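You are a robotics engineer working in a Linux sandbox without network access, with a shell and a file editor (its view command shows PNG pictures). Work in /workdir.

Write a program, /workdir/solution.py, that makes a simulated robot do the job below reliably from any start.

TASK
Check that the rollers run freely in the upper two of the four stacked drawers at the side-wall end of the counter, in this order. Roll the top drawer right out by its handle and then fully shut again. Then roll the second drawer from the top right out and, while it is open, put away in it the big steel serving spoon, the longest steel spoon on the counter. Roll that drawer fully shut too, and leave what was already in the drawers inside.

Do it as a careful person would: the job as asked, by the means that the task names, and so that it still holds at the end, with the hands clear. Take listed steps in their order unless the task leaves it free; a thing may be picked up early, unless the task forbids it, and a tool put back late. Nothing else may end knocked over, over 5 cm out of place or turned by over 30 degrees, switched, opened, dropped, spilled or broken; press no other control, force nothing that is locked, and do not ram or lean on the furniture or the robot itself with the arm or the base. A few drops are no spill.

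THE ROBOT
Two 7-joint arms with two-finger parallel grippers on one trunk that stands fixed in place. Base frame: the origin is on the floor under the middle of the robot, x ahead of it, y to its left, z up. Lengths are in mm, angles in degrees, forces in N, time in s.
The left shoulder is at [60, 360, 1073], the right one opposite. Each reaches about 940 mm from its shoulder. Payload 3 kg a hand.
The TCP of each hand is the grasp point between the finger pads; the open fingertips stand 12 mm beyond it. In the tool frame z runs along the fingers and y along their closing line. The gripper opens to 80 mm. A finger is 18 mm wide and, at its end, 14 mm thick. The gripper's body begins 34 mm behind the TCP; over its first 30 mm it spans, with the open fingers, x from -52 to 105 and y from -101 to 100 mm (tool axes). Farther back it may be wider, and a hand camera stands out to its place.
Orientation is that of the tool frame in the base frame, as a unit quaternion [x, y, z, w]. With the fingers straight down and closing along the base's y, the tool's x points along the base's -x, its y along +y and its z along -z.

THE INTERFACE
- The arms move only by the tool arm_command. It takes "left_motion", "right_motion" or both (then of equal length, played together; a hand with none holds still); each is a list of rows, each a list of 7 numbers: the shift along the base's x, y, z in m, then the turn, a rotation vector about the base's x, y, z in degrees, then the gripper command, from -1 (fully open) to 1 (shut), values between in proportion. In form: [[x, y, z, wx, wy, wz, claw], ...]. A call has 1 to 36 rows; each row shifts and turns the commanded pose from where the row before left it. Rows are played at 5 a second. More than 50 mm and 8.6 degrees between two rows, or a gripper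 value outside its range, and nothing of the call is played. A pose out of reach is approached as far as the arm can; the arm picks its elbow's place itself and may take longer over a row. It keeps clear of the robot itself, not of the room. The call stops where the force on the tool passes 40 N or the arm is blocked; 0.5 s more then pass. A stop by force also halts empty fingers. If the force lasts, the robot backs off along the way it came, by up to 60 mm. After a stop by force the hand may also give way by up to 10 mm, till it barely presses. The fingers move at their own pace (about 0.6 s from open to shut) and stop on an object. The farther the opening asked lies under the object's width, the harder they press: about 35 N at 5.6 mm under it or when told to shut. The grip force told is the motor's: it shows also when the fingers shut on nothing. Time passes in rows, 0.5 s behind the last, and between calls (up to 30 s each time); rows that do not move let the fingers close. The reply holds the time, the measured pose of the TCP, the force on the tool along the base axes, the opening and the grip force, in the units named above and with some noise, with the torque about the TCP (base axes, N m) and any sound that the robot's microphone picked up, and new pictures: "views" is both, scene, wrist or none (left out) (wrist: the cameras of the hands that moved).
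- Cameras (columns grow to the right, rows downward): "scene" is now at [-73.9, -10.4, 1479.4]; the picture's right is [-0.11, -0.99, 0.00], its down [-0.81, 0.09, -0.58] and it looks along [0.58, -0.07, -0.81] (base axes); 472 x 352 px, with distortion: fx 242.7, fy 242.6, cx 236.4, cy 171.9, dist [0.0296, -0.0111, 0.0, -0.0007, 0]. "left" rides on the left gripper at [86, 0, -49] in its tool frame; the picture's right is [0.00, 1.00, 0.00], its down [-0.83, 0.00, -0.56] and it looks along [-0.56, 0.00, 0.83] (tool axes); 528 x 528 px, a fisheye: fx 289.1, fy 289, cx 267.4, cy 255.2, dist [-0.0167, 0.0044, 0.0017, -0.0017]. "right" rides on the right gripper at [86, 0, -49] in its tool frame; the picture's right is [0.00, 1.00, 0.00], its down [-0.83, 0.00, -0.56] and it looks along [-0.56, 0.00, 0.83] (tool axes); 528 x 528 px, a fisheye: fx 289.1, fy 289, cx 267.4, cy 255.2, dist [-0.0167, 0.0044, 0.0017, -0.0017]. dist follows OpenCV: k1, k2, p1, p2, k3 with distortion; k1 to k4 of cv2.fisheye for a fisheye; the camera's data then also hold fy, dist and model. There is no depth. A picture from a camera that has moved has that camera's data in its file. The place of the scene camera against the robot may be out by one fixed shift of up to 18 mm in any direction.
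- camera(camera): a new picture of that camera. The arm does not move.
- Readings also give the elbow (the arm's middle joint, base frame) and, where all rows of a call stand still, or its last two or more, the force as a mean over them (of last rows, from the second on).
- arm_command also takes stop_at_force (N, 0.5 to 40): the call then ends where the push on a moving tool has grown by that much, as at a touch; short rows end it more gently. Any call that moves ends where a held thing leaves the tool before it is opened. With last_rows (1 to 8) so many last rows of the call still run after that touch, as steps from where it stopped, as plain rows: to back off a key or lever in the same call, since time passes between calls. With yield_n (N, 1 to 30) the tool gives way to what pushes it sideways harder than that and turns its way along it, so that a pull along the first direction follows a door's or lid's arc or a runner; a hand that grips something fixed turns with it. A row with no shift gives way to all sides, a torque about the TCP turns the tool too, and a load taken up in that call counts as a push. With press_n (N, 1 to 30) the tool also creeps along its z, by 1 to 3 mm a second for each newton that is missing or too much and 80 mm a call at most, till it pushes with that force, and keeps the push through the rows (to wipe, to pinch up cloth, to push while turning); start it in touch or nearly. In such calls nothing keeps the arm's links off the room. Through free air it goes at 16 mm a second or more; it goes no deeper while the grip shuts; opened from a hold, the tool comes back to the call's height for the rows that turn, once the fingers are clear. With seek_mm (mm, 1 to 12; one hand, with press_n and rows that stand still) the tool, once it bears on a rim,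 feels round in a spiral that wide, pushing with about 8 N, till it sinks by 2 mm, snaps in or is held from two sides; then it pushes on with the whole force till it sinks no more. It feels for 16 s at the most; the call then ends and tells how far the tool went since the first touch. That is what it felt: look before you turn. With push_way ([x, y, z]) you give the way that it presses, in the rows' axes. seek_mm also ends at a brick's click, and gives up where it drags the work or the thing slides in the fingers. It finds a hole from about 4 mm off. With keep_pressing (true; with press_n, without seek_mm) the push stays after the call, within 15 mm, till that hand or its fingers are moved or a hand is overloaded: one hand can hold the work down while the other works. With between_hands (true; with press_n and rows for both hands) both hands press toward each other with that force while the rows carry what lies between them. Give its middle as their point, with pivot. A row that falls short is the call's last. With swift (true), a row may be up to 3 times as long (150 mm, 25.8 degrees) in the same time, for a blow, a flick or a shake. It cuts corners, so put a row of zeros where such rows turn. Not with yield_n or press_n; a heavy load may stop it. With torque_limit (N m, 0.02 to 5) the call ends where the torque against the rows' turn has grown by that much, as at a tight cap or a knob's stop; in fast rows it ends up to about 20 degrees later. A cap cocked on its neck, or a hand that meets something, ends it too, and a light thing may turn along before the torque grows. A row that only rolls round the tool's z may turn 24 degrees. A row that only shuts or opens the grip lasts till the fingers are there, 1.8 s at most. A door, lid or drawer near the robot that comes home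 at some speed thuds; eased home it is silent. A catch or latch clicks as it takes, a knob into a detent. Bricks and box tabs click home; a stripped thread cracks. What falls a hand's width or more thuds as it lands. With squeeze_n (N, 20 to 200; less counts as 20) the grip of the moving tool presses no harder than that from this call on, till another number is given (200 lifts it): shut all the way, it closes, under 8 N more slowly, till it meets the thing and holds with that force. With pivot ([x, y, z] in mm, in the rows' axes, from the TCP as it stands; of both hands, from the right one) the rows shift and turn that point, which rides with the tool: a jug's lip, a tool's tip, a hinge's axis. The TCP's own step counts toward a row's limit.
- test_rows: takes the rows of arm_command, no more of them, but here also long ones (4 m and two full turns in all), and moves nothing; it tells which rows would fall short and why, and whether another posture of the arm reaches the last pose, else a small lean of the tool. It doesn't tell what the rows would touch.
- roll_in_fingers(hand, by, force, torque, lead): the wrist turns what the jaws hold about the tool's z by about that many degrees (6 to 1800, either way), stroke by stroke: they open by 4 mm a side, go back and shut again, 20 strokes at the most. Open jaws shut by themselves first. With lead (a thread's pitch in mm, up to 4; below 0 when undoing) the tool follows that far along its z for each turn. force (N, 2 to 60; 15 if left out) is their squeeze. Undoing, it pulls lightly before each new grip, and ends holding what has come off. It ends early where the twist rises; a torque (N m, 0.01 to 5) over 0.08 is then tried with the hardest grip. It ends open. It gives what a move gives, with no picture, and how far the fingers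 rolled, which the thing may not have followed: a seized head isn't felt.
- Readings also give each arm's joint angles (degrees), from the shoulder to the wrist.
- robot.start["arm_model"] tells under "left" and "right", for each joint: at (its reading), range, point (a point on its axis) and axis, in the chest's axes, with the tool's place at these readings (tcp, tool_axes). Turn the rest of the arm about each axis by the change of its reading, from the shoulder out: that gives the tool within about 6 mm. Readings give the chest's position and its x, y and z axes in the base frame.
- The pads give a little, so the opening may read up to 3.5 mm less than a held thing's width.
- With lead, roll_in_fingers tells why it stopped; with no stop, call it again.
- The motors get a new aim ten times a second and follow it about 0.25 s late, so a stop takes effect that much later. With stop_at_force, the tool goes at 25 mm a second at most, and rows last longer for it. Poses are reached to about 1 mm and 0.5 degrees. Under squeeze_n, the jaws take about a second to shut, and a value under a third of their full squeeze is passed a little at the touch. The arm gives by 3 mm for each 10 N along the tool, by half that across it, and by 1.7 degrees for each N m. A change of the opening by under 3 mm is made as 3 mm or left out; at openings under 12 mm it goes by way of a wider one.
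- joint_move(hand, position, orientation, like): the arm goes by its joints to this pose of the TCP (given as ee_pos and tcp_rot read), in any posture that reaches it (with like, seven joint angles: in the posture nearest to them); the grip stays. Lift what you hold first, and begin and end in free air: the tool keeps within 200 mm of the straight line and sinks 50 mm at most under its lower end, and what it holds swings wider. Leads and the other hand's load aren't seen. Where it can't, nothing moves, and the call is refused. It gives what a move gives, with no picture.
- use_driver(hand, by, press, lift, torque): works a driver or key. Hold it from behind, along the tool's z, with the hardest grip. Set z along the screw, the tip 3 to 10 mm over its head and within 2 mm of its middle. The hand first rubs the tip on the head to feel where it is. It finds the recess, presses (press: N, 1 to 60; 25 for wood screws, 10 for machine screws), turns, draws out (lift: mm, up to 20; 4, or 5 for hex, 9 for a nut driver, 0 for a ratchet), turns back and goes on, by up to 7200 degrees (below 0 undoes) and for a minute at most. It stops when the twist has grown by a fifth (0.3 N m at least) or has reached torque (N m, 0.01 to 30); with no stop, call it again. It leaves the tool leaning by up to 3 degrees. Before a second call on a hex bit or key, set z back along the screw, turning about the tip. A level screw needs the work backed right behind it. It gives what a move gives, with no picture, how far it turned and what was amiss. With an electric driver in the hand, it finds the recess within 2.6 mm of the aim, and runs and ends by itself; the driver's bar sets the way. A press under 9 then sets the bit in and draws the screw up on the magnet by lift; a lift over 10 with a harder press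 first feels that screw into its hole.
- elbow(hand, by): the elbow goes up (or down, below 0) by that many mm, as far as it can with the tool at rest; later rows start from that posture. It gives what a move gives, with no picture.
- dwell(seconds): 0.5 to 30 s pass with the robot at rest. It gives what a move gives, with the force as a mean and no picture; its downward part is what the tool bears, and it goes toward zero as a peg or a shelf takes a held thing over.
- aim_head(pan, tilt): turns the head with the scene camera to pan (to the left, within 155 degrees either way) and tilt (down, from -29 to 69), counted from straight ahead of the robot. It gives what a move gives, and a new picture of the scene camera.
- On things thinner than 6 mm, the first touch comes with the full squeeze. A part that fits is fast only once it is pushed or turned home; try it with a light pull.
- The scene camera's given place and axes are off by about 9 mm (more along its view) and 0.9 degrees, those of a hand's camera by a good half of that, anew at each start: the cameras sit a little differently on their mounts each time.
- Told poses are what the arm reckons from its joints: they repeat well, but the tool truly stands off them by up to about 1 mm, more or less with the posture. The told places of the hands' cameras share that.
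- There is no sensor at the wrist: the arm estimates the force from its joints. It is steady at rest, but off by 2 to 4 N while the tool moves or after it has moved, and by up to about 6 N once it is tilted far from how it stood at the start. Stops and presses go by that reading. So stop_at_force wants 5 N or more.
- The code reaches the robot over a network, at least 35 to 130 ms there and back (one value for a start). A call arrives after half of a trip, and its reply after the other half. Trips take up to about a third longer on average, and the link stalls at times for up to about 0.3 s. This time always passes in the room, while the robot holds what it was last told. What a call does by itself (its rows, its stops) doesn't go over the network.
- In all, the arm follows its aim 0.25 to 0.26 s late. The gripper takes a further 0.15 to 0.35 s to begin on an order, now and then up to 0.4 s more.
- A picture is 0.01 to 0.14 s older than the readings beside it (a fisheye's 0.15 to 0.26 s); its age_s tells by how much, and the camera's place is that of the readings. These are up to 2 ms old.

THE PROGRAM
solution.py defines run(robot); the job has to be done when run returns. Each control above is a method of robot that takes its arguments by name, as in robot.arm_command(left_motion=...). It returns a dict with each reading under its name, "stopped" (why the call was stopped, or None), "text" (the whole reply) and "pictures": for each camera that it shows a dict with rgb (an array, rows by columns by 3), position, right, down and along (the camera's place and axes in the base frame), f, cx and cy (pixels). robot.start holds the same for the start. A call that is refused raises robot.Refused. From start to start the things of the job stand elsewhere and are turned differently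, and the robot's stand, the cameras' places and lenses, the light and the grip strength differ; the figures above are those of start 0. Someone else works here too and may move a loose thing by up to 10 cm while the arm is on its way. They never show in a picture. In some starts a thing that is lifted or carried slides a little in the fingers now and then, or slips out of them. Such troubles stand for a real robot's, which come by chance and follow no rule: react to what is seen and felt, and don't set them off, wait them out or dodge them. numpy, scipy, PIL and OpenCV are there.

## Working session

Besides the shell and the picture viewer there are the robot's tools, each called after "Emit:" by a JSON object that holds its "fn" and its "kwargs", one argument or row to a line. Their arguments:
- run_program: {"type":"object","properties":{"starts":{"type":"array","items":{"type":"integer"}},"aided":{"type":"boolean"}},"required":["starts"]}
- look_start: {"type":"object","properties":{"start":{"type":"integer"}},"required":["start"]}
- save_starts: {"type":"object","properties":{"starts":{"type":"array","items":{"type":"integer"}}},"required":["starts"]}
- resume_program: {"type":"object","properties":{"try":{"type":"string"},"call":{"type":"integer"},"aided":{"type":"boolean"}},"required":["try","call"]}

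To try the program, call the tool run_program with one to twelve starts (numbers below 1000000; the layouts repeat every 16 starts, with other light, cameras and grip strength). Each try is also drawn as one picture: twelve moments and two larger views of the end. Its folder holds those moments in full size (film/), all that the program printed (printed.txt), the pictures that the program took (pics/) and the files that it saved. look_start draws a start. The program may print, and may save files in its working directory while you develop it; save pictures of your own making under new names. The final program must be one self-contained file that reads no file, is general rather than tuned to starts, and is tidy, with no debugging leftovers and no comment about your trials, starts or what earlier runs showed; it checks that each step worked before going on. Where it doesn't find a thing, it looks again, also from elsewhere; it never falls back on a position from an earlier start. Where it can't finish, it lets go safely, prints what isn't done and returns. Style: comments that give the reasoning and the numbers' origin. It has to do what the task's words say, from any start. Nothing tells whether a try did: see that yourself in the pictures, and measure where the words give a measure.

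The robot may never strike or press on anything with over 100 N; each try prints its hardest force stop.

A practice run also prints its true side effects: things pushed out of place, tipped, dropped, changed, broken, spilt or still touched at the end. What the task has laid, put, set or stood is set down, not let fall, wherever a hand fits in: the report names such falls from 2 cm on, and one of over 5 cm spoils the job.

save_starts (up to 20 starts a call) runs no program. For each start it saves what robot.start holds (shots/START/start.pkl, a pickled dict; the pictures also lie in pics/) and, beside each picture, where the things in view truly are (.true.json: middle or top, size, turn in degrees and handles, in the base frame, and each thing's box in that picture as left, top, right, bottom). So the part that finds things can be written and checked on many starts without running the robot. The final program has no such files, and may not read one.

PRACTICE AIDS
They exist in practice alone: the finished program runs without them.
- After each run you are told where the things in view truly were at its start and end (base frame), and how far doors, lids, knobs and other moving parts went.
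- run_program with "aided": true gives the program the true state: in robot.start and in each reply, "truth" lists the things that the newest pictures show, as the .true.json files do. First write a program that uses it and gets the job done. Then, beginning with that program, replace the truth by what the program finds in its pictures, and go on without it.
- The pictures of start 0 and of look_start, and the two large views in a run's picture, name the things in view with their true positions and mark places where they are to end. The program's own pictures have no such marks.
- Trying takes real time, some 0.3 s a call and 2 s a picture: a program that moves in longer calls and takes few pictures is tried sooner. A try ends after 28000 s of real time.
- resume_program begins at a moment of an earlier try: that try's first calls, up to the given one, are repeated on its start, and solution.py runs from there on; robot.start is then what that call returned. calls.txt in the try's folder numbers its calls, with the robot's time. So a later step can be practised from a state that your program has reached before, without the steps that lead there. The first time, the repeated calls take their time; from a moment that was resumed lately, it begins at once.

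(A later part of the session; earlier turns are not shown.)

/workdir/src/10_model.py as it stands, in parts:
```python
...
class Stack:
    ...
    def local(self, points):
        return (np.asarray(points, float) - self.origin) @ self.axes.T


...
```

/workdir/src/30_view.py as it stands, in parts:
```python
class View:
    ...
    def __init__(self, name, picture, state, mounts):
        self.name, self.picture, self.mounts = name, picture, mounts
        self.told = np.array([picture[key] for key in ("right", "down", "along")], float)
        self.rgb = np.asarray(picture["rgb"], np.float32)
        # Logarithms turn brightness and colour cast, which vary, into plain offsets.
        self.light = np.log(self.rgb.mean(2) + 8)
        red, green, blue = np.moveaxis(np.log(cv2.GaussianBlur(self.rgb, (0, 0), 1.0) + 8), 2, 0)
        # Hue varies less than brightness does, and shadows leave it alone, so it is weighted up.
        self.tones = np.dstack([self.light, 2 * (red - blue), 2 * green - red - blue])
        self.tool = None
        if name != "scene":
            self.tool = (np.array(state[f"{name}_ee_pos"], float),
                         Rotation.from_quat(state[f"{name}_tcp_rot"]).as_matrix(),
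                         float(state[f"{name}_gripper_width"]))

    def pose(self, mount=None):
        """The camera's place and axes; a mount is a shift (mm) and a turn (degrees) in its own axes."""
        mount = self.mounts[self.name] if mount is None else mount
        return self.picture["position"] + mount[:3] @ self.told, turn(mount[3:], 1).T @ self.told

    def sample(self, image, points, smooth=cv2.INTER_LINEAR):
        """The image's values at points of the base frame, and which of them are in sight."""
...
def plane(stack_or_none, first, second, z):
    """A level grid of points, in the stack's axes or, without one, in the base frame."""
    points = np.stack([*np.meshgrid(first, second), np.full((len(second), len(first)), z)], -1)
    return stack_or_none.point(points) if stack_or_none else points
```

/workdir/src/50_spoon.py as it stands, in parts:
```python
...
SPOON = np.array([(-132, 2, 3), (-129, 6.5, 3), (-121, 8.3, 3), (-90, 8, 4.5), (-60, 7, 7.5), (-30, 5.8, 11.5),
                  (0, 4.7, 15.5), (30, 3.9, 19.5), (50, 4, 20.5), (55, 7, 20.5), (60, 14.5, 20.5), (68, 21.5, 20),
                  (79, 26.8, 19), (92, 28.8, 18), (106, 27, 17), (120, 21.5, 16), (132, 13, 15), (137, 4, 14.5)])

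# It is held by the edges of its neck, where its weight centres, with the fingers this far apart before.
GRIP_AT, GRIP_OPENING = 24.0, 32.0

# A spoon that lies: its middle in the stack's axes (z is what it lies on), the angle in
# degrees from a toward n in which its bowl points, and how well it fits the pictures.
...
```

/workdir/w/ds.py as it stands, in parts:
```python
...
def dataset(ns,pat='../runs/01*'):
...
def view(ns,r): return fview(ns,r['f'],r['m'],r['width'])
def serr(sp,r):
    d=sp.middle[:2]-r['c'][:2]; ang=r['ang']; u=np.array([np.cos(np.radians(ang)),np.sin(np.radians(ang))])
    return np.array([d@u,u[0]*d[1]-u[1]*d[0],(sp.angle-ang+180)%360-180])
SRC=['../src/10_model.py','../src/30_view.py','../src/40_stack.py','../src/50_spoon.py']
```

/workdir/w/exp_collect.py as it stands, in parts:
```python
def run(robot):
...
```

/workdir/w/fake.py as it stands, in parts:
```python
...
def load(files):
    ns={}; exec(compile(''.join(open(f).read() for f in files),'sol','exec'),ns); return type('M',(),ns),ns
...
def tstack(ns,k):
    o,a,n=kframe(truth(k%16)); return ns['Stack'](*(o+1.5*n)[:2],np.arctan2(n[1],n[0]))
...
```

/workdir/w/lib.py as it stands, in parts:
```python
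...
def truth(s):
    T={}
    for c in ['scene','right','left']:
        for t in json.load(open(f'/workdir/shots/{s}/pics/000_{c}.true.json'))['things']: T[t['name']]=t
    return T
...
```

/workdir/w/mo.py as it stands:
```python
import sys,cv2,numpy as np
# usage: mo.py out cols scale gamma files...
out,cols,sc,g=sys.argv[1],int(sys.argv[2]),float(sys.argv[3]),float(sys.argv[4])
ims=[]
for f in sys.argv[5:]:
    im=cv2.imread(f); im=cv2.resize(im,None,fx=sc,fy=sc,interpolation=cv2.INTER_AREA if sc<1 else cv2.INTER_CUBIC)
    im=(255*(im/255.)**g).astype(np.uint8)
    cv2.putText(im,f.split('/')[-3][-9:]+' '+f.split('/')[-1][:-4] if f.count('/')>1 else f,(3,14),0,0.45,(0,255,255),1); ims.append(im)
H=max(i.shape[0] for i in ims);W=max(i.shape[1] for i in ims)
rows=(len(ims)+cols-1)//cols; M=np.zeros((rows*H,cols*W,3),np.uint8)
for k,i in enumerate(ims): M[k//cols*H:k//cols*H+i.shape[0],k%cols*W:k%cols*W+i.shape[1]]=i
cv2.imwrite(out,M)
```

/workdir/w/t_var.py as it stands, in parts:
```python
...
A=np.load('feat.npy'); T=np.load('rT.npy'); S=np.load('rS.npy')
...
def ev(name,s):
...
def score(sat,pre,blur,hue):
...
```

```bash
cd /workdir/w && cat >> t_var.py <<'EOF'
EOF
python3 - <<'EOF'
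src=open('t_var.py').read().split('for sat,pre,blur,hue in')[0]
exec(src)
l,r,b,m=score(.05,.8,1,1.4).T
s=np.sqrt((l+r)/2*b)*steel; ev('x',s)
ev('mid',np.sqrt(((l+r)/2*.75+.25*m).clip(0)*b)*steel)
D=dataset(ns); rows=[]
for i in sorted(set(A[:,0])):
    k=A[:,0]==i; kind=A[k][0,1]
    t=s[k&(A[:,3]!=0)]; f=s[k&(A[:,3]==0)]; fb=s[k&(A[:,3]==0)&~(bowl<30)]
    if kind<3 and (not len(t) or t.max()<0.44 or (len(f) and t.max()/f.max()<1.2)) or (len(fb) and fb.max()>0.42):
        R=D[int(i)]; print(int(i),R['kind'],R['f'][8:],R['c'],R['ang'],t.max() if len(t) else None,f.max(), fb.max() if len(fb) else None); rows.append(R['f'])
import subprocess; subprocess.run(['python3','mo.py','o.png','5','0.7','0.8',*rows[:20]])
EOF
```

```text
x                      | 0.59 T [0.65 0.74 0.78 0.79] F [0.68 0.68 0.8 ] ratio [0.93 1.17 1.17 1.18] | 0.53 T [0.5  0.68 0.75 0.77] F [0.82 0.85 0.87] ratio [0.8  1.14 1.16 1.16]
mid                    | 0.55 T [0.72 0.74 0.77 0.78] F [0.72 0.73 0.83] ratio [0.88 1.09 1.09 1.11] | 0.49 T [0.47 0.69 0.74 0.76] F [0.88 0.88 0.92] ratio [0.7  1.08 1.08 1.12]
12 drawer 010_start0/pics/103_right.png [ 23.49 202.98 627.  ] 89.08405839816272 0.6275546837624539 0.4337711215882615 0.4337711215882615
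40 drawer 011_start12/pics/102_right.png [ 20.44 215.79 627.  ] -89.58252157365617 0.4940624277579934 0.4223792066460319 0.4223792066460319
79 drawer 011_start4/pics/141_right.png [ 26.39 243.84 627.  ] -89.92460322616509 0.45125886547760746 0.38762906365554467 0.38762906365554467
101 hover 011_start6/pics/068_right.png [-175.45 -158.3   916.  ] -5.7642969272941444 0.575837421389957 0.48630127586351996 0.06318893010761992
144 over 012_start17/pics/108_right.png [-214.95 -189.61  916.  ] 31.529358094370288 0.38080608144471345 0.23298717049393713 0.23298717049393713
145 hover 012_start17/pics/113_right.png [-214.95 -189.61  916.  ] 31.529358094370288 0.4326668245257853 0.46642498153860085 0.46642498153860085
173 drawer 012_start19/pics/139_right.png [-102.12  224.4   628.  ] 91.64195534419719 None 0.3415192632461644 0.3415192632461644
266 over 013_start16/pics/067_right.png [-119.09 -215.26  916.  ] 2.79119629989495 0.4830962560282554 0.41170226404837046 0.21608979501505743
277 drawer 013_start16/pics/126_right.png [ 43.52 167.4  625.  ] -72.20880370010505 0.6318821487473651 0.4669956810004612 0.4485410749135759
279 drawer 013_start16/pics/136_right.png [ 43.52 167.4  625.  ] -72.20880370010505 0.5193946923611278 0.45628254100179305 0.45628254100179305
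293 hover 013_start20/pics/084_right.png [ -75.5  -113.13  916.  ] -22.329542541179137 0.5405742750533328 0.46195260933080795 0.23069119186617737
326 drawer 013_start21/pics/138_right.png [-27.86 175.73 671.  ] -78.57276708770686 0.5011415089677524 0.43075500769290553 0.43075500769290553
327 drawer 013_start21/pics/143_right.png [-27.86 175.73 671.  ] -78.57276708770686 0.39496878087819576 0.29700357662850957 0.29700357662850957
373 drawer 013_start25/pics/144_right.png [-40.65 183.32 676.  ] -117.92151701048401 0.360296535692774 0.2671821999864298 0.2671821999864298
395 drawer 013_start28/pics/139_right.png [ -6.28 120.96 664.  ] -122.89089241311049 0.4058194760173276 0.20998396471952982 0.20998396471952982
440 drawer 013_start30/pics/134_right.png [-89.55 177.79 658.  ] 109.87580576052254 0.43367374472318326 0.3112221736700051 0.3112221736700051
442 drawer 013_start30/pics/144_right.png [-89.55 177.79 658.  ] 109.87580576052254 0.2648421124796168 0.33062364784641357 0.33062364784641357
488 drawer 013_start39/pics/142_right.png [ -6.8  203.63 653.  ] 74.70929339920805 0.5369316424338166 0.42915454706859957 0.42915454706859957
```

View /workdir/w/o.png

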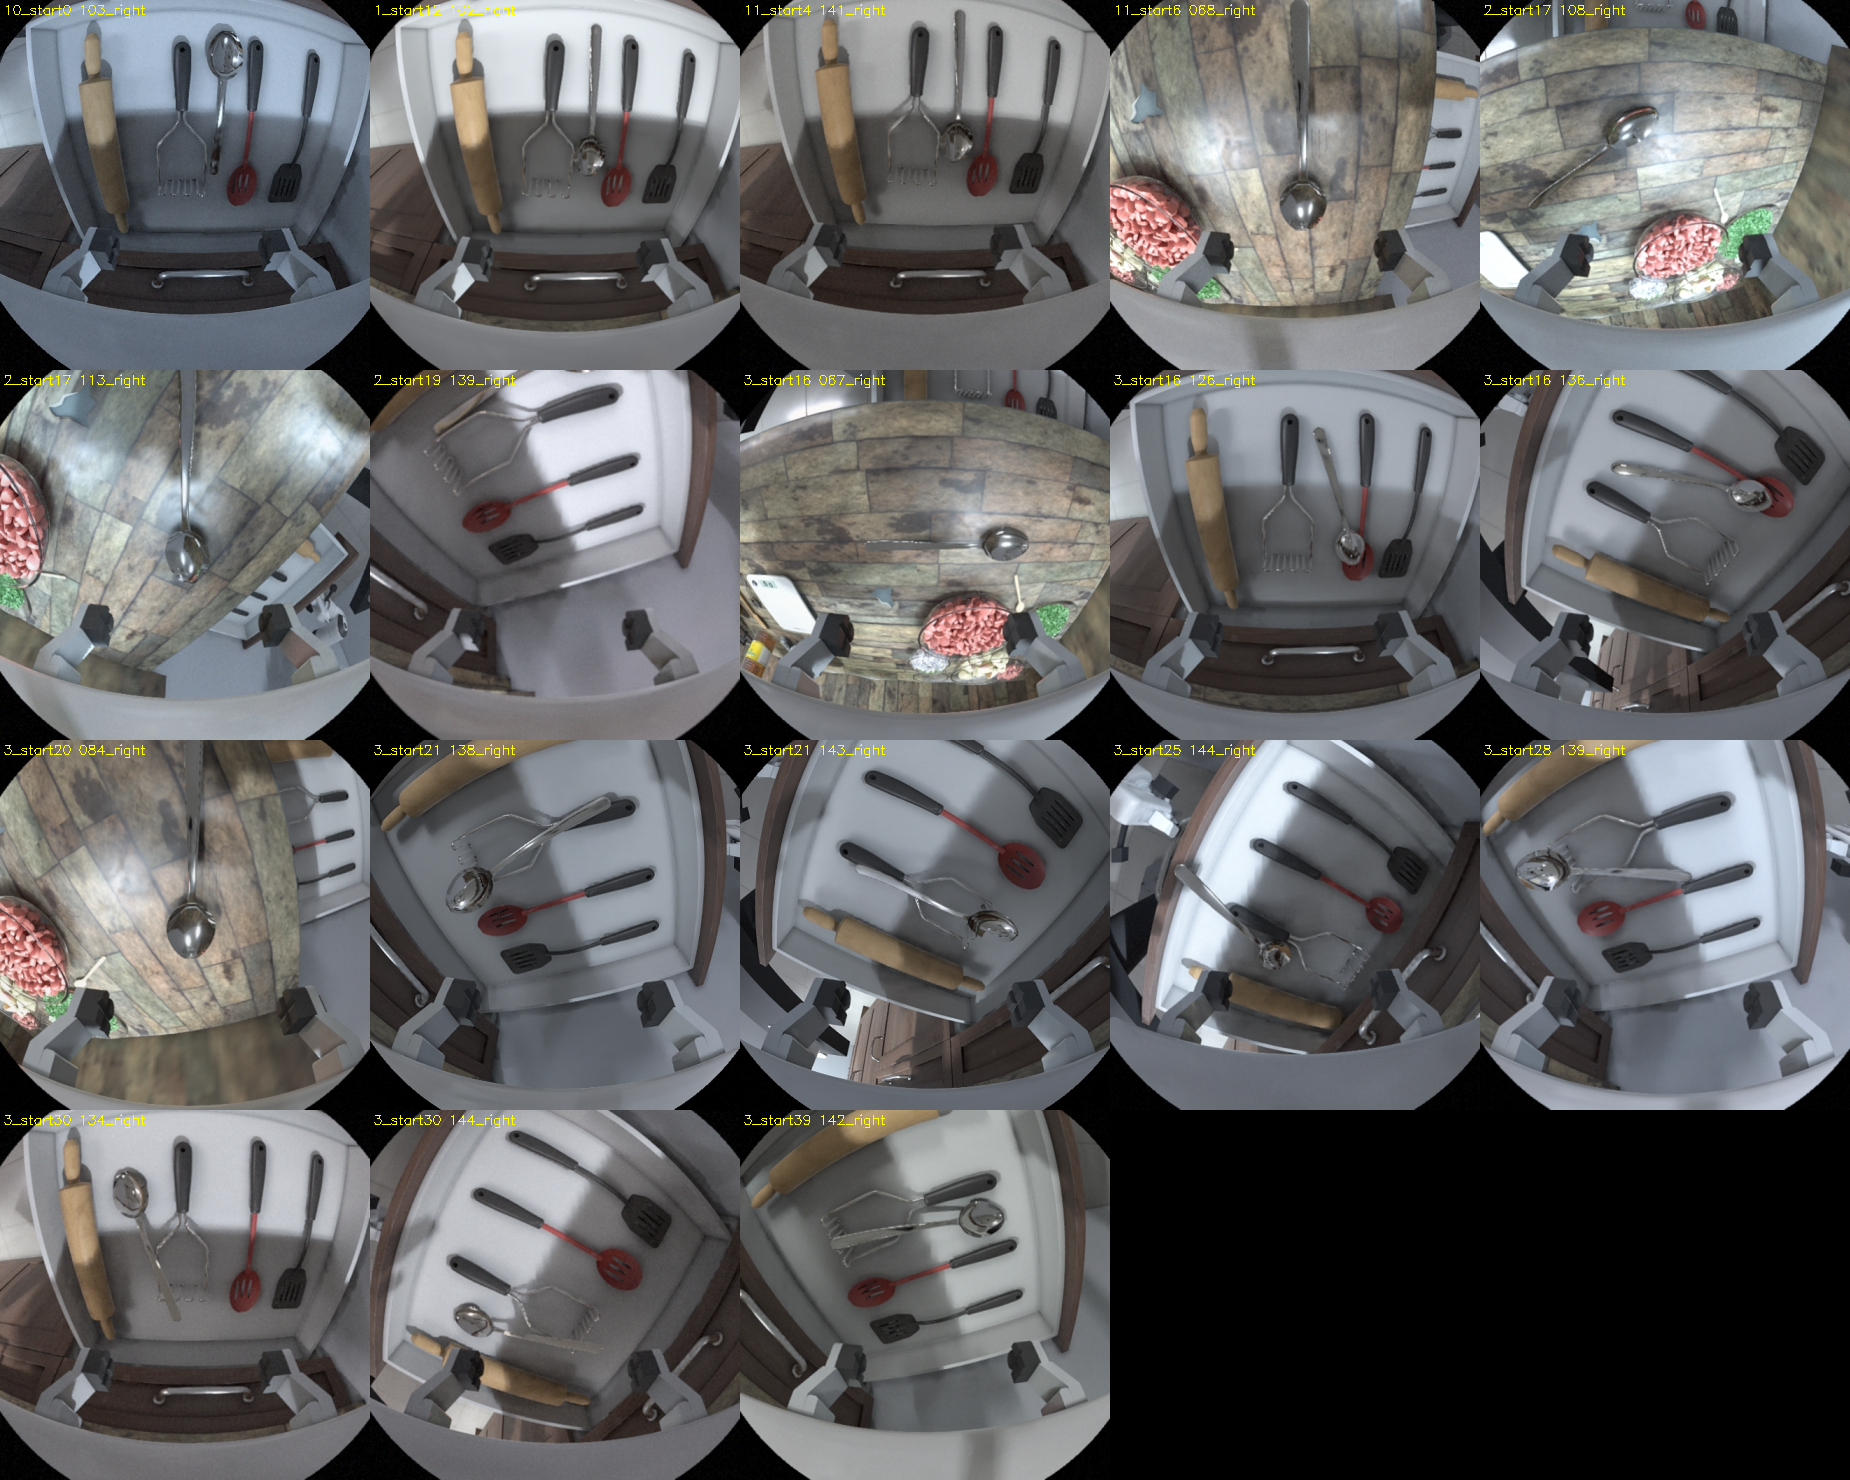

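```bash
cd /workdir && grep -v plan runs/012_start17/log.txt | tail -42 | cut -c1-170; cd w; python3 - <<'EOF'
from ds import *
M,ns=load(SRC)
for k in range(16):
    T=tstack(ns,k); t=truth(k)['serving spoon']; u=np.array([np.cos(np.radians(t['yaw'])),np.sin(np.radians(t['yaw'])),0])@T.axes.T
    print(k,T.local(t['centre']).round(),round(np.degrees(np.arctan2(u[1],u[0]))),end=' | ')
print(); print([ (n,t['size']) for n,t in truth(0).items()])
EOF
grep -h "^[0-9.]* pick" ../runs/01[23]*/log.txt | awk '{printf "%s ",$3}'
```

```text
71.1     true spoon [-143.  -42.  916.] 5 tilt 0 [905.0, 927.0]
78.3 at the spoon [-120.  -40. 1071.] [ 12.  40.  15.  62. -10.  80. -24.] miss 0.5
78.3 choice Grip(side=-1, pitch=0, roll=0, yaw=0) 2.9:-95/90/9
79.4     true spoon [-143.  -42.  916.] 5 tilt 0 [905.0, 927.0]
81.7     true spoon [-143.  -42.  916.] 5 tilt 0 [905.0, 927.0]
84.5     true spoon [-143.  -42.  916.] 5 tilt 0 [905.0, 927.0]
89.0 pick 8.0
90.0 w 8.0
91.0     true spoon [-144.  -42.  950.] 5 tilt 2 [939.0, 962.0]
91.0 w 8.0
105.9 at x [-150. -130. 1131.] [ 8. 30.  6. 72.  7. 64. 55.] miss 1.0
106.9     true spoon [-199. -185.  916.] 0 tilt 3 [904.0, 928.0]
110.6 at x [-200. -129. 1130.] [  4.  32.  12.  65.  -7.  84. -10.] miss 0.8
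111.6     true spoon [-199. -185.  916.] 0 tilt 3 [904.0, 928.0]
115.9 at the spoon [-175. -186. 1074.] [  4.  42.  12.  58. -15.  76. -29.] miss 1.0
115.9 choice Grip(side=-1, pitch=0, roll=-8, yaw=0) 2.9:-95/90/9
117.0     true spoon [-199. -185.  916.] 0 tilt 3 [904.0, 928.0]
119.4     true spoon [-199. -185.  916.] 0 tilt 3 [904.0, 928.0]
122.1     true spoon [-199. -185.  916.] 0 tilt 3 [904.0, 928.0]
126.4 pick 8.0
127.4 w 8.0
128.5     true spoon [-199. -185.  951.] 0 tilt 3 [939.0, 963.0]
128.5 w 8.0
144.2 at x [-149. -130. 1130.] [ 8. 30.  5. 72.  7. 64. 55.] miss 1.4
145.2     true spoon [-215. -190.  916.] 32 tilt 17 [897.0, 936.0]
152.4 at the spoon [-193. -177. 1071.] [ -3.  41.  21.  60. -14.  81. -62.] miss 1.1
152.4 choice Grip(side=-1, pitch=0, roll=0, yaw=0) 2.9:-95/90/9
153.5     true spoon [-215. -190.  916.] 32 tilt 17 [897.0, 936.0]
155.9     true spoon [-215. -190.  916.] 32 tilt 17 [897.0, 936.0]
158.6     true spoon [-215. -190.  916.] 32 tilt 17 [897.0, 936.0]
162.9 pick 7.6
163.9 w 7.6
165.0     true spoon [-216. -189.  951.] 33 tilt 13 [933.0, 969.0]
165.0 w 7.6
172.6 thud
178.6 at look into the drawer [-30. 215. 900.] [41. 52.  2. 64. -1. 64. 87.] miss 0.3
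179.7     true spoon [-104.  228.  628.] 89 tilt 14 [609.0, 646.0]
183.2 at look into the drawer [  0. 215. 880.] [ 37.  65.  11.  44. -11.  71.  20.] miss 0.8
184.3     true spoon [-104.  228.  628.] 89 tilt 14 [609.0, 646.0]
191.8 at look into the drawer [-39. 215. 880.] [   7.   55.   45.   86.  -51.   43. -188.] miss 0.8
192.9     true spoon [-104.  228.  628.] 89 tilt 14 [609.0, 646.0]
192.9 TROUBLE the right arm has no clear way to x
0 [-124. -155.  916.] 17 | 1 [-143.  -43.  916.] 5 | 2 [ -42. -207.  916.] -167 | 3 [-173. -146.  916.] 124 | 4 [-151. -147.  916.] -34 | 5 [-141. -142.  916.] 74 | 6 [-173. -162.  916.] -5 | 7 [-177.  -95.  916.] -26 | 8 [-100. -151.  916.] 62 | 9 [-111. -117.  916.] -59 | 10 [-176. -212.  916.] 166 | 11 [ -94. -189.  916.] 167 | 12 [-100.  -92.  916.] -2 | 13 [-122. -189.  916.] 160 | 14 [-181. -113.  916.] -133 | 15 [-190. -176.  916.] -16 | 
8.0 8.0 7.6 8.1 8.1 8.1 8.1 8.1 8.1 7.6 7.9 7.9 8.0 8.0 8.2 7.9 7.9 7.8 7.9 8.0 8.0 8.0 8.0 8.0 8.0 7.8 7.8 7.8 8.0 8.0 8.0 8.1 8.1 8.1 7.8 7.8 7.8 8.0 8.0 8.0 2.1 8.0 8.0 7.6 7.9 7.9 Traceback (most recent call last):
  File "<stdin>", line 6, in <module>
KeyError: 'size'
```

```bash
cd /workdir && python3 - <<'EOF'
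p='src/50_spoon.py'; s=open(p).read()
a=s.index('# A spoon that lies: its middle')
s=s[:a]+'''# A spoon that lies: its middle in the stack's axes (z is what it lies on), the angle in degrees
# from a toward n in which its bowl points, how well it fits the pictures, and the bowl end's rise in degrees.
Spoon = namedtuple("Spoon", "middle angle score slope", defaults=(0.0,))


def spoon_outline(step):
    """The outline's places and directions (as complex numbers), its heights, and where it is the bowl's."""
    edge = SPOON[:, 0] + 1j * SPOON[:, 1]
    run = np.concatenate([[0], np.cumsum(np.abs(np.diff(edge)))])
    steps = np.arange(step / 2, run[-1], step)
    places, heights = np.interp(steps, run, edge), np.interp(steps, run, SPOON[:, 2])
    ways = np.exp(1j * np.angle(np.gradient(places)))
    return np.r_[places, places.conj()], np.r_[ways, ways.conj()], np.tile(heights, 2), np.tile(places.real > 52, 2)


def edge_field(slope):
    """Edges from the tones' slopes (complex, per mm), as complex numbers of twice their direction.

    Steel mirrors the room and is now darker, now lighter than what it lies on, so the sign of
    an edge is dropped. Its strength counts fully once it is well over the counter's grain of 0.04.
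    """
    return -(slope ** 2).sum(-1) / ((np.abs(slope) ** 2).sum(-1) + 0.04 ** 2)


def outline_score(handle, bowl):
    """A joint in the counter's pattern passes for a handle, but not for a bowl too: both must fit."""
    return np.sqrt(np.maximum(handle, 0) * np.maximum(bowl, 0))


def shine(tones, axes):
    """From 0 to 1, how like a steel bowl patches are: full of reflections, and not red or wooden."""
'''
open('w/tmp.py','w').write(s)
EOF
cd w && cat > t_shine.py <<'EOF'
src=open('t_var.py').read().split('for sat,pre,blur,hue in')[0]
exec(src)
l,r,b,m=score(.045,.9,1,1.3).T; e=np.sqrt((l+r)/2*b)
ev('old',e*steel)
F=[]
for t,seen in zip(T,S):
    t=t.astype(np.float32); c=cv2.GaussianBlur(t[...,0],(0,0),1.0); sl=(cv2.Sobel(c,5,1,0)+1j*cv2.Sobel(c,5,0,1))/8
    w=np.s_[50-18:50+19,160+90-18:160+90+19]; s=sl[w]; n=(abs(s)**2+.04**2)
    F.append([t[w][...,0].std(),np.sqrt((abs(s)**2).mean()-abs((s**2).mean())),(abs(s)**2/n).mean(),(abs(s)**2/n).mean()-abs((s**2/n).mean()),t[w][...,1].mean()-np.median(t[...,1]),seen[w].mean(),np.abs(t[...,0]-cv2.GaussianBlur(t[...,0],(0,0),5))[w].mean()])
F=np.array(F)
for kinds in((0,1),(2,3)):
    m=np.isin(A[:,1],kinds)
    print(np.percentile(F[m&(A[:,3]==1)],[0,2,10,50,100],axis=0).T); print(np.percentile(F[m&(A[:,3]==0)&~(bowl<40)],[10,50,90,98,100],axis=0).T)
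wm=np.clip((1-F[:,4])/.7,0,1)
for j in (0,1,2,3,6):
    top=np.percentile(F[A[:,3]==1,j],10)
    for lo in (0,.4): ev(f'f{j} {top:.2f} {lo}',e*wm*np.clip((F[:,j]/top-lo)/(1-lo),0,1)*(F[:,5]>.5))
wm=np.clip((0.6-F[:,4])/.8,0,1); top=np.percentile(F[A[:,3]==1,0],10); ev('wm',e*wm*np.clip((F[:,0]/top-.3)/.7,0,1))
EOF
python3 t_shine.py
```

```text
old                    | 0.59 T [0.65 0.75 0.78 0.8 ] F [0.68 0.69 0.81] ratio [0.93 1.14 1.16 1.16] | 0.55 T [0.5  0.67 0.75 0.76] F [0.81 0.84 0.86] ratio [0.8  1.14 1.16 1.17]
[[ 0.14  0.21  0.29  0.37  0.49]
 [ 0.03  0.04  0.05  0.06  0.1 ]
 [ 0.31  0.42  0.49  0.6   0.72]
 [ 0.17  0.18  0.24  0.35  0.56]
 [-0.39 -0.33 -0.28 -0.19  0.16]
 [ 0.82  1.    1.    1.    1.  ]
 [ 0.07  0.1   0.12  0.16  0.21]]
[[ 0.09  0.19  0.33  0.41  0.71]
 [ 0.01  0.03  0.05  0.07  0.11]
 [ 0.19  0.35  0.5   0.62  0.71]
 [ 0.08  0.17  0.32  0.45  0.67]
 [-0.21  0.02  0.21  0.74  0.95]
 [ 1.    1.    1.    1.    1.  ]
 [ 0.04  0.07  0.12  0.18  0.24]]
[[0.22 0.25 0.27 0.31 0.52]
 [0.05 0.05 0.06 0.07 0.13]
 [0.4  0.41 0.46 0.54 0.79]
 [0.27 0.27 0.28 0.37 0.71]
 [0.02 0.03 0.04 0.09 0.42]
 [1.   1.   1.   1.   1.  ]
 [0.1  0.11 0.12 0.15 0.29]]
[[ 0.1   0.19  0.45  0.61  0.7 ]
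 [ 0.01  0.03  0.05  0.06  0.08]
 [ 0.16  0.39  0.61  0.69  0.8 ]
 [ 0.03  0.14  0.25  0.31  0.44]
 [-0.08  0.11  1.25  1.39  1.47]
 [ 1.    1.    1.    1.    1.  ]
 [ 0.03  0.1   0.17  0.21  0.31]]
f0 0.27 0              | 0.59 T [0.55 0.66 0.66 0.75] F [0.7  0.71 0.73] ratio [0.83 1.14 1.16 1.16] | 0.53 T [0.54 0.62 0.73 0.78] F [0.85 0.86 0.88] ratio [0.81 0.97 1.12 1.14]
f0 0.27 0.4            | 0.59 T [0.52 0.55 0.6  0.66] F [0.7  0.71 0.74] ratio [0.83 0.97 1.02 1.14] | 0.53 T [0.55 0.62 0.74 0.79] F [0.86 0.87 0.89] ratio [0.82 0.95 1.14 1.15]
f1 0.05 0              | 0.59 T [0.66 0.67 0.73 0.73] F [0.67 0.67 0.7 ] ratio [1.13 1.14 1.16 1.16] | 0.55 T [0.53 0.62 0.71 0.76] F [0.8  0.8  0.83] ratio [1.03 1.14 1.15 1.17]
f1 0.05 0.4            | 0.59 T [0.55 0.57 0.65 0.66] F [0.65 0.67 0.7 ] ratio [1.01 1.11 1.14 1.16] | 0.55 T [0.53 0.62 0.71 0.76] F [0.8  0.8  0.83] ratio [1.03 1.15 1.18 1.22]
f2 0.47 0              | 0.59 T [0.65 0.65 0.68 0.75] F [0.68 0.69 0.69] ratio [1.14 1.15 1.16 1.16] | 0.55 T [0.53 0.62 0.71 0.77] F [0.81 0.83 0.83] ratio [0.76 0.91 1.01 1.02]
f2 0.47 0.4            | 0.59 T [0.55 0.6  0.65 0.75] F [0.69 0.69 0.69] ratio [1.14 1.15 1.16 1.16] | 0.54 T [0.54 0.63 0.72 0.78] F [0.82 0.84 0.84] ratio [0.76 0.91 1.01 1.02]
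f3 0.24 0              | 0.59 T [0.66 0.73 0.74 0.76] F [0.72 0.78 0.79] ratio [1.04 1.08 1.1  1.11] | 0.55 T [0.53 0.62 0.71 0.76] F [0.81 0.83 0.83] ratio [0.96 1.   1.03 1.15]
f3 0.24 0.4            | 0.58 T [0.55 0.57 0.6  0.61] F [0.71 0.75 0.75] ratio [0.81 0.86 0.89 0.94] | 0.55 T [0.53 0.62 0.71 0.76] F [0.81 0.83 0.83] ratio [1.03 1.03 1.15 1.19]
f6 0.12 0              | 0.59 T [0.61 0.63 0.64 0.72] F [0.66 0.67 0.69] ratio [1.14 1.15 1.16 1.2 ] | 0.54 T [0.54 0.63 0.72 0.77] F [0.82 0.82 0.84] ratio [0.76 0.91 1.01 1.02]
f6 0.12 0.4            | 0.59 T [0.55 0.6  0.61 0.63] F [0.66 0.67 0.7 ] ratio [1.11 1.14 1.15 1.16] | 0.54 T [0.54 0.63 0.72 0.77] F [0.82 0.82 0.84] ratio [0.76 0.91 1.01 1.02]
wm                     | 0.56 T [0.51 0.53 0.58 0.61] F [0.66 0.66 0.7 ] ratio [1.01 1.02 1.03 1.1 ] | 0.32 T [0.22 0.39 0.42 0.43] F [1.24 1.27 1.29] ratio [0.3  0.47 0.55 0.58]<string>:16: RuntimeWarning: divide by zero encountered in scalar divide
```

```bash
cd /workdir/w && python3 -c "
from ds import *
M,ns=load(SRC)
D=dataset(ns)
import subprocess
rng=np.random.default_rng(2)
fs=list(rng.choice([r['f'] for r in D if r['kind']=='low'],10,replace=False))+list(rng.choice([r['f'] for r in D if r['kind']=='held'],10,replace=False))
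subprocess.run(['python3','mo.py','o.png','5','0.65','0.8',*fs])
"
```

```text
(no output)
```

View /workdir/w/o.png

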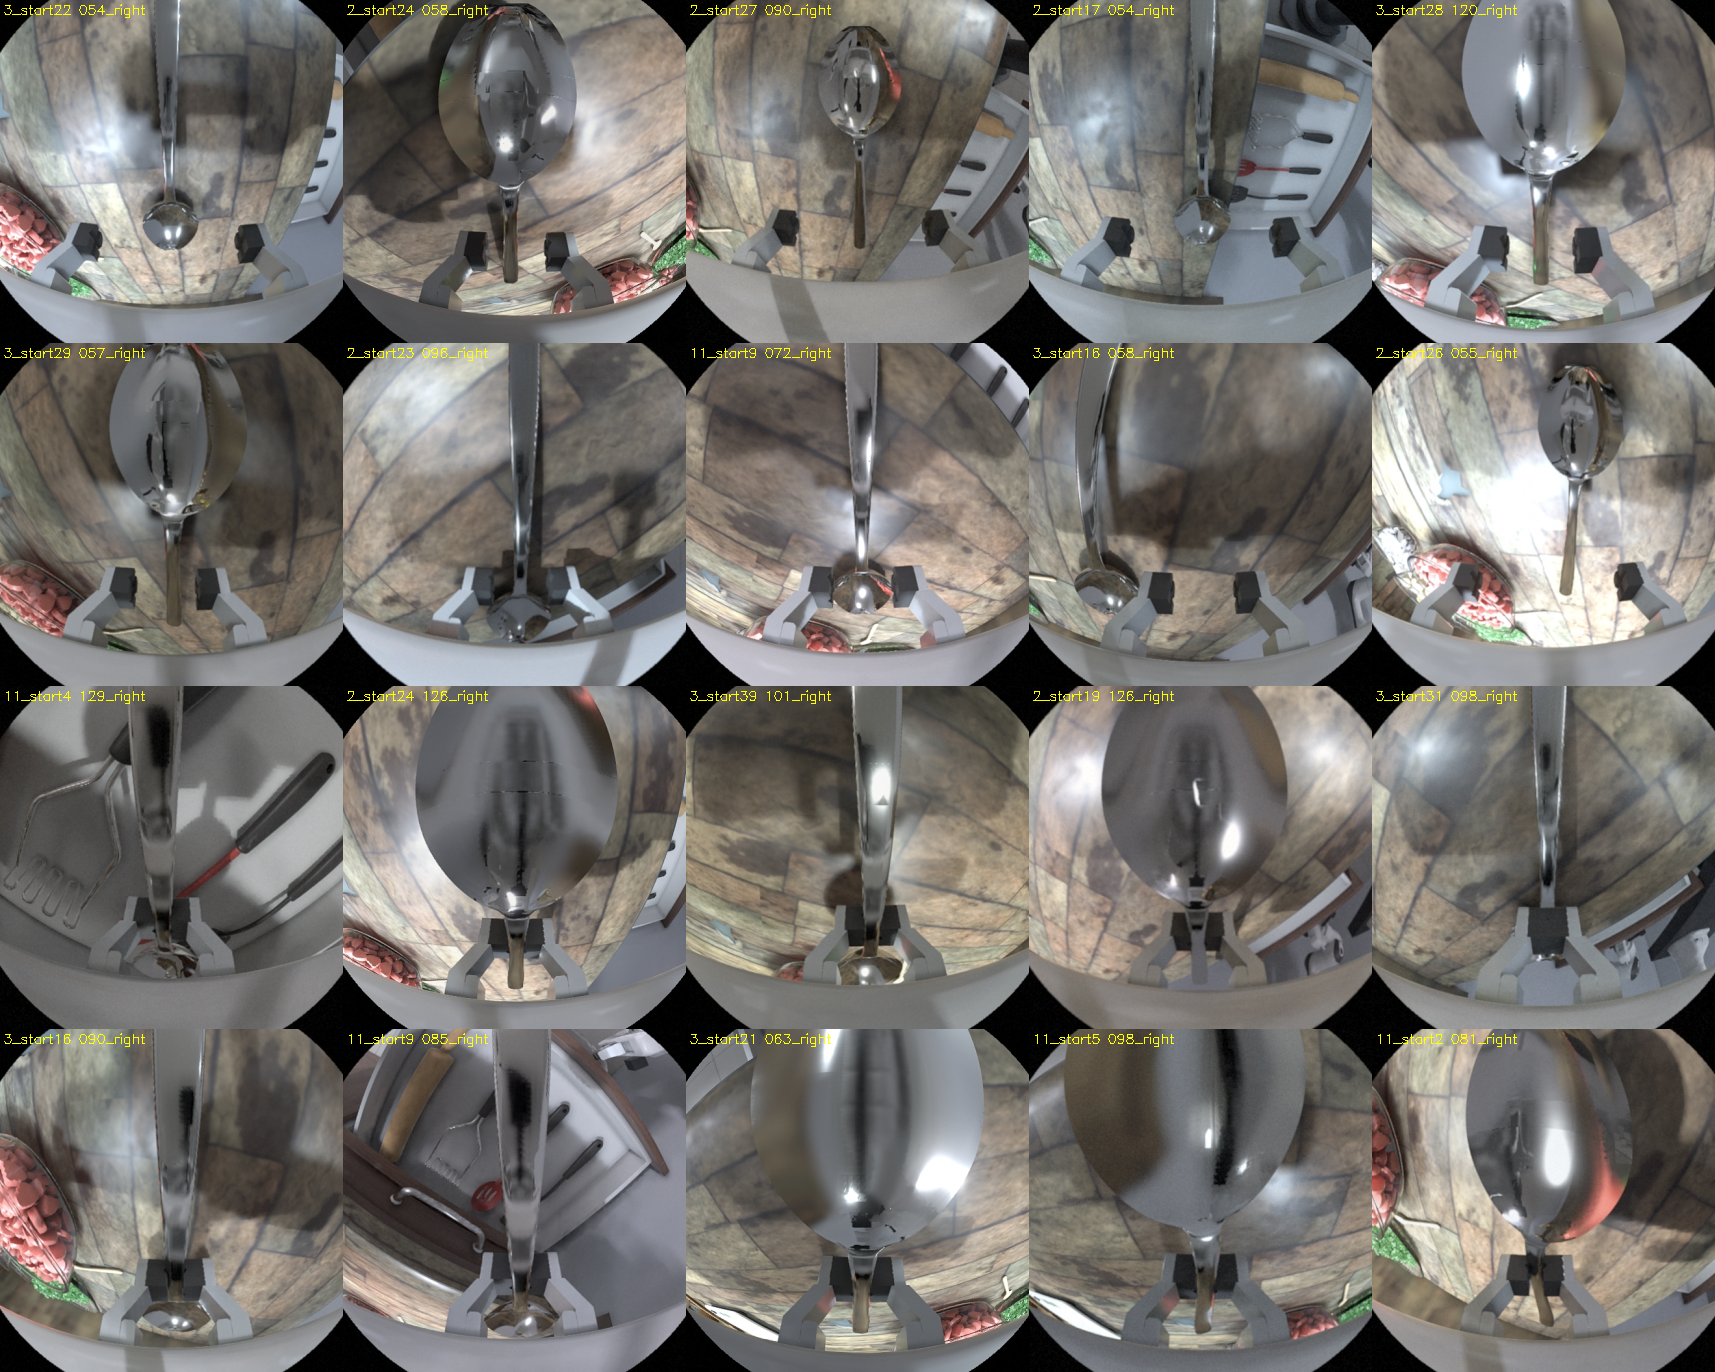

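```bash
cd /workdir && python3 - <<'EOF'
p='src/50_spoon.py'; s=open(p).read()
a=s.index('def spoon_outline')
s=s[:a]+'''def spoon_outline(step):
    """The outline's places and directions (as complex numbers), its heights, and where it is the bowl's."""
    edge = SPOON[:, 0] + 1j * SPOON[:, 1]
    run = np.concatenate([[0], np.cumsum(np.abs(np.diff(edge)))])
    steps = np.arange(step / 2, run[-1], step)
    places, heights = np.interp(steps, run, edge), np.interp(steps, run, SPOON[:, 2])
    ways = np.exp(1j * np.angle(np.gradient(places)))
    return np.r_[places, places.conj()], np.r_[ways, ways.conj()], np.tile(heights, 2), np.tile(places.real > 52, 2)


def level_cues(view, stack, along, out, z, blur):
    """Two maps of a level as a view shows it: its edges, and how like a steel bowl each patch is.

    Edges are complex numbers of twice their direction. Steel mirrors the room and is now
    darker, now lighter than what it lies on, so this drops their sign. Their strength counts
    only up to a point, set just over the slopes of the counter's grain (0.04 a mm).
    """
    cell, points = along[1] - along[0], plane(stack, along, out, z)
    tones, seen = view.sample(view.tones, points)
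    seen &= np.linalg.norm(points - view.pose()[0], axis=-1) < 650  # beyond, the handle is under 4 px
    across, down = (cv2.Sobel(cv2.GaussianBlur(tones, (0, 0), 0.9 / cell), cv2.CV_32F, *order) / (8 * cell)
                    for order in ((1, 0), (0, 1)))
    slope = (across + 1j * down) * seen[..., None]
    edges = -(slope ** 2).sum(-1) / ((np.abs(slope) ** 2).sum(-1) + 0.045 ** 2)
    # Reflections fill the bowl with edges that run every way, unlike a joint or a shadow's rim,
    # and it has no colour of its own, unlike wood or red plastic. A patch is 37 mm, to fit into it.
    strength, one_way, warmth = (ndimage.uniform_filter(image, int(37 / cell)) for image in (
        np.abs(slope[..., 0]) ** 2, slope[..., 0] ** 2, tones[..., 1]))
    busy = np.sqrt(np.maximum(strength - np.abs(one_way), 0)) / 0.045
    warmth -= np.median(tones[seen, 1]) if seen.any() else 0
    steel = np.minimum(busy, 1) * np.clip((1 - warmth) / 0.7, 0, 1)
    return ndimage.gaussian_filter(edges.astype(np.complex64), blur / cell), steel


def match_spoon(view, stack, level, along, out, angles, blur, by_shine=True):
    """The spoon that fits best among these places of its middle and these angles."""
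    cell = along[1] - along[0]
    margin = int(142 / cell)
    wide = [axis[0] + cell * np.arange(-margin, len(axis) + margin) for axis in (along, out)]
    places, ways, heights, of_bowl = spoon_outline(max(3 * cell, 4))
    # The spoon is arched, so each piece of its outline is sought on the nearest of four levels.
    layers = np.clip(np.round((heights - 4) / 5), 0, 3).astype(int)
    edges, steel = zip(*(level_cues(view, stack, *wide, level + 4 + 5 * layer, blur) for layer in range(4)))
    edges = [(field.real.copy(), field.imag.copy()) for field in edges]

    def under(field, place):
        column, row = margin + round(place.real / cell), margin + round(place.imag / cell)
        return field[row:row + len(out), column:column + len(along)]

    best = Spoon(None, None, -np.inf)
    for angle in angles:
        spin = np.exp(1j * np.radians(angle))
        fits = np.zeros((2, len(out), len(along)), np.float32)
        for place, way, layer, part in zip(places * spin, (ways * spin) ** 2, layers, of_bowl.astype(int)):
            for field, share in zip(edges[layer], (way.real, way.imag)):
                fits[part] += float(share) * under(field, place)
        # A joint in the counter's pattern passes for a handle, but not for a bowl too: both must fit.
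        score = np.sqrt(np.maximum(fits, 0).prod(0) / (of_bowl.sum() * (~of_bowl).sum()))
        if by_shine:
            score = score * under(steel[2], BOWL_AT * spin)
        row, column = np.unravel_index(np.argmax(score), score.shape)
        if score[row, column] > best.score:
            best = Spoon(np.array([along[column], out[row], level]), angle, float(score[row, column]))
    return best


def refine_spoon(view, stack, spoon, by_shine=True):
    """The spoon within 6 mm and 4 degrees of where it is thought to be."""
    along, out = (middle + np.arange(-6, 7.0) for middle in spoon.middle[:2])
    return match_spoon(view, stack, spoon.middle[2], along, out, spoon.angle + np.arange(-4, 4.1, 0.5), 1.0, by_shine)


def search_spoon(view, stack, level, along, out):
    """The spoon anywhere between these bounds (a and n), turned any way."""
    rough = match_spoon(view, stack, level, np.arange(*along, 2.0), np.arange(*out, 2.0), np.arange(0, 360, 2.0), 1.5)
    return refine_spoon(view, stack, rough)
'''
s=s.replace('''(132, 13, 15), (137, 4, 14.5)])
''','''(132, 13, 15), (137, 4, 14.5)])
BOWL_AT = 90.0
''')
open(p,'w').write(s)
p='src/30_view.py'; s=open(p).read()
s=s.replace("2 * (red - blue), 2 * green - red - blue])","2 * (red - blue), 2 * green - red - blue])")
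open(p,'w').write(s)
EOF
cd w && cat > t_find.py <<'EOF'
from ds import *
import pickle,time,sys
M,ns=load(SRC); D=dataset(ns); Spoon=ns['Spoon']; part=int(sys.argv[1]); res=[]; rng=np.random.default_rng(part)
for i,r in enumerate(D):
    if i%2!=part or r['kind'] not in('over','hover','drawer','empty','low'): continue
    v=view(ns,r); st=r['st']; dr=r['kind'] in('drawer','empty'); out=r['slid'][1]; a=r['eye'][0]
    level=617 if dr else 905
    if r['kind']=='low':
        if r['c'] is None or r['eye'][2]>1020: continue
        sp=ns['refine_spoon'](v,st,Spoon(np.r_[r['c'][:2],905],r['ang'],0),False); F=[]
        for k in range(6):
            d=rng.uniform(25,90)*np.exp(1j*(rng.uniform(0,6.28) if k>1 else np.radians(r['ang']+180*k)))
            F.append(ns['refine_spoon'](v,st,Spoon(np.r_[r['c'][:2]+(d.real,d.imag),905],r['ang']+(k>1)*rng.uniform(-10,10),0),False).score)
        res.append((i,r['kind'],sp.score,*serr(sp,r),max(F[2:]),max(F[:2]))); continue
    b=((-230,230),(max(out-550,-100),out-75)) if dr else ((a-400,min(a+400,290)),(-330,10))
    sp=ns['search_spoon'](v,st,level,*b); f=0
    if r['kind']=='over' and i%4<2: f=max(ns['search_spoon'](v,st,level,bb,b[1]).score if bb[1]>bb[0]+4 else 0 for bb in ((b[0][0],r['c'][0]-230),(r['c'][0]+230,b[0][1])))
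    res.append((i,r['kind'],sp.score,*(serr(sp,r) if r['kind']!='empty' else (0,0,0)),f,0))
pickle.dump(res,open(f'find{part}.pkl','wb'))
EOF
time (OMP_NUM_THREADS=1 python3 t_find.py 0 & OMP_NUM_THREADS=1 python3 t_find.py 1; wait)
cat > t_find2.py <<'EOF'
import pickle,numpy as np
np.set_printoptions(linewidth=200,suppress=True,precision=2)
R=pickle.load(open('find0.pkl','rb'))+pickle.load(open('find1.pkl','rb'))
for kind in('over','hover','low','drawer','empty'):
    A=np.array([[r[0],*r[2:]] for r in R if r[1]==kind]); print(kind,len(A)); print(np.percentile(A[:,1:],[0,5,50,95,100],axis=0).T)
    print(A[(abs(A[:,2])>12)|(abs(A[:,3])>7)|(abs(A[:,4])>5)][:14])
EOF
python3 t_find2.py
```

```text
over 79
[[  0.39   0.48   0.56   0.65   0.68]
 [-10.71  -3.68  -0.4    3.47   5.29]
 [ -2.62  -1.71  -0.12   2.08   3.31]
 [ -2.03  -1.14  -0.11   0.54   2.71]
 [  0.     0.     0.     0.35   0.37]
 [  0.     0.     0.     0.     0.  ]]
[]
hover 58
[[  0.44   0.51   0.59   0.7    0.76]
 [-11.7   -2.23   0.9    4.14   4.98]
 [ -2.24  -1.32  -0.09   1.32   2.39]
 [ -2.53  -0.98  -0.13   0.92   1.02]
 [  0.     0.     0.     0.     0.  ]
 [  0.     0.     0.     0.     0.  ]]
[]
low 58
[[ 0.11  0.18  0.28  0.69  0.72]
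 [-6.   -4.41  0.92  6.39  7.72]
 [-7.15 -5.8  -0.17  4.57  5.67]
 [-4.   -4.   -0.5   2.57  4.  ]
 [ 0.    0.05  0.14  0.24  0.3 ]
 [ 0.    0.07  0.18  0.31  0.39]]
[[183.     0.24  -3.15  -7.15  -4.     0.12   0.18]]
drawer 46
[[   0.36    0.39    0.54    0.66    0.75]
 [-137.5   -14.92   -0.55   28.89   39.32]
 [-292.48   -7.22   -0.1    34.04  251.77]
 [ -19.29   -6.41    0.02   19.27  174.36]
 [   0.      0.      0.      0.      0.  ]
 [   0.      0.      0.      0.      0.  ]]
[[ 326.      0.52   21.76    2.6    -1.43    0.      0.  ]
 [ 372.      0.52  -13.59    7.11   -4.58    0.      0.  ]
 [ 394.      0.49   35.42   14.9     4.89    0.      0.  ]
 [ 396.      0.46   39.32   -4.01   -2.61    0.      0.  ]
 [ 440.      0.49    1.89    9.37   -6.38    0.      0.  ]
 [ 442.      0.36    2.46   19.8   -12.38    0.      0.  ]
 [ 173.      0.36  -61.5  -292.48  174.36    0.      0.  ]
 [ 279.      0.48    1.77   38.79  -19.29    0.      0.  ]
 [ 303.      0.51    0.09   -7.42    5.33    0.      0.  ]
 [ 325.      0.46   30.17   -6.24   -2.93    0.      0.  ]
 [ 327.      0.4    25.03  -26.62   -6.43    0.      0.  ]
 [ 373.      0.38  -15.36  251.77   23.92    0.      0.  ]
 [ 395.      0.45 -137.5   146.02   28.89    0.      0.  ]
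 [ 465.      0.55   -0.58    7.22   -5.05    0.      0.  ]]
empty 57
[[0.3  0.31 0.38 0.45 0.47]
 [0.   0.   0.   0.   0.  ]
 [0.   0.   0.   0.   0.  ]
 [0.   0.   0.   0.   0.  ]
 [0.   0.   0.   0.   0.  ]
 [0.   0.   0.   0.   0.  ]]
[]
real	6m32.642s
user	12m25.671s
sys	0m6.898s
```

```bash
cd /workdir/w && python3 - <<'EOF'
from ds import *
M,ns=load(SRC); D=dataset(ns)
for a,b in zip(D,D[1:]):
    if a['f'][:20]==b['f'][:20] and a['c'] is not None and b['c'] is not None and a['kind'] in('over','hover','low') and b['kind'] in('over','hover','low'):
        d=np.linalg.norm(a['c']-b['c'])
        if d>5: print(a['f'][8:],a['kind'],a['eye'][2].round()-970,b['kind'],b['eye'][2].round()-970,d.round(),a['c'].round(),b['c'].round(),round(b['ang']-a['ang']))
Spoon=ns['Spoon']; rng=np.random.default_rng(0); R=[]
for r in D:
    if r['kind']=='low' and r['c'] is not None and r['eye'][2]>1020:
        v=view(ns,r); st=r['st']; sp=ns['refine_spoon'](v,st,Spoon(np.r_[r['c'][:2],905],r['ang'],0),False); F=[]
        for k in range(4):
            d=rng.uniform(25,90)*np.exp(1j*(rng.uniform(0,6.28) if k>1 else np.radians(r['ang']+180*k)))
            F.append(ns['refine_spoon'](v,st,Spoon(np.r_[r['c'][:2]+(d.real,d.imag),905],r['ang']+(k>1)*rng.uniform(-10,10),0),False).score)
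        R.append((sp.score,*serr(sp,r),max(F[2:]),max(F[:2])))
print(np.percentile(R,[0,5,50,95,100],axis=0).T.round(2))
EOF
```

```text
011_start5/pics/068_right.png hover 128.0 low 44.0 40.0 [-144. -140.  916.] [-183. -131.  916.] 9
012_start26/pics/055_right.png low 74.0 low 29.0 89.0 [-179. -209.  916.] [-204. -124.  916.] -11
012_start27/pics/052_right.png hover 128.0 low 48.0 60.0 [ -93. -188.  916.] [-150. -172.  916.] 0
013_start16/pics/055_right.png low 70.0 low 26.0 62.0 [-123. -153.  916.] [-119. -215.  916.] -14
013_start31/pics/085_right.png hover 149.0 low 70.0 71.0 [-108.  -99.  916.] [-175. -121.  916.] 3
[[ 0.37  0.44  0.55  0.71  0.73]
 [-5.05 -2.78  0.86  6.4   7.8 ]
 [-1.98 -1.58  0.    1.15  2.06]
 [-3.5  -1.   -0.5   0.5   1.5 ]
 [ 0.    0.    0.15  0.28  0.31]
 [ 0.02  0.13  0.25  0.35  0.39]]
```

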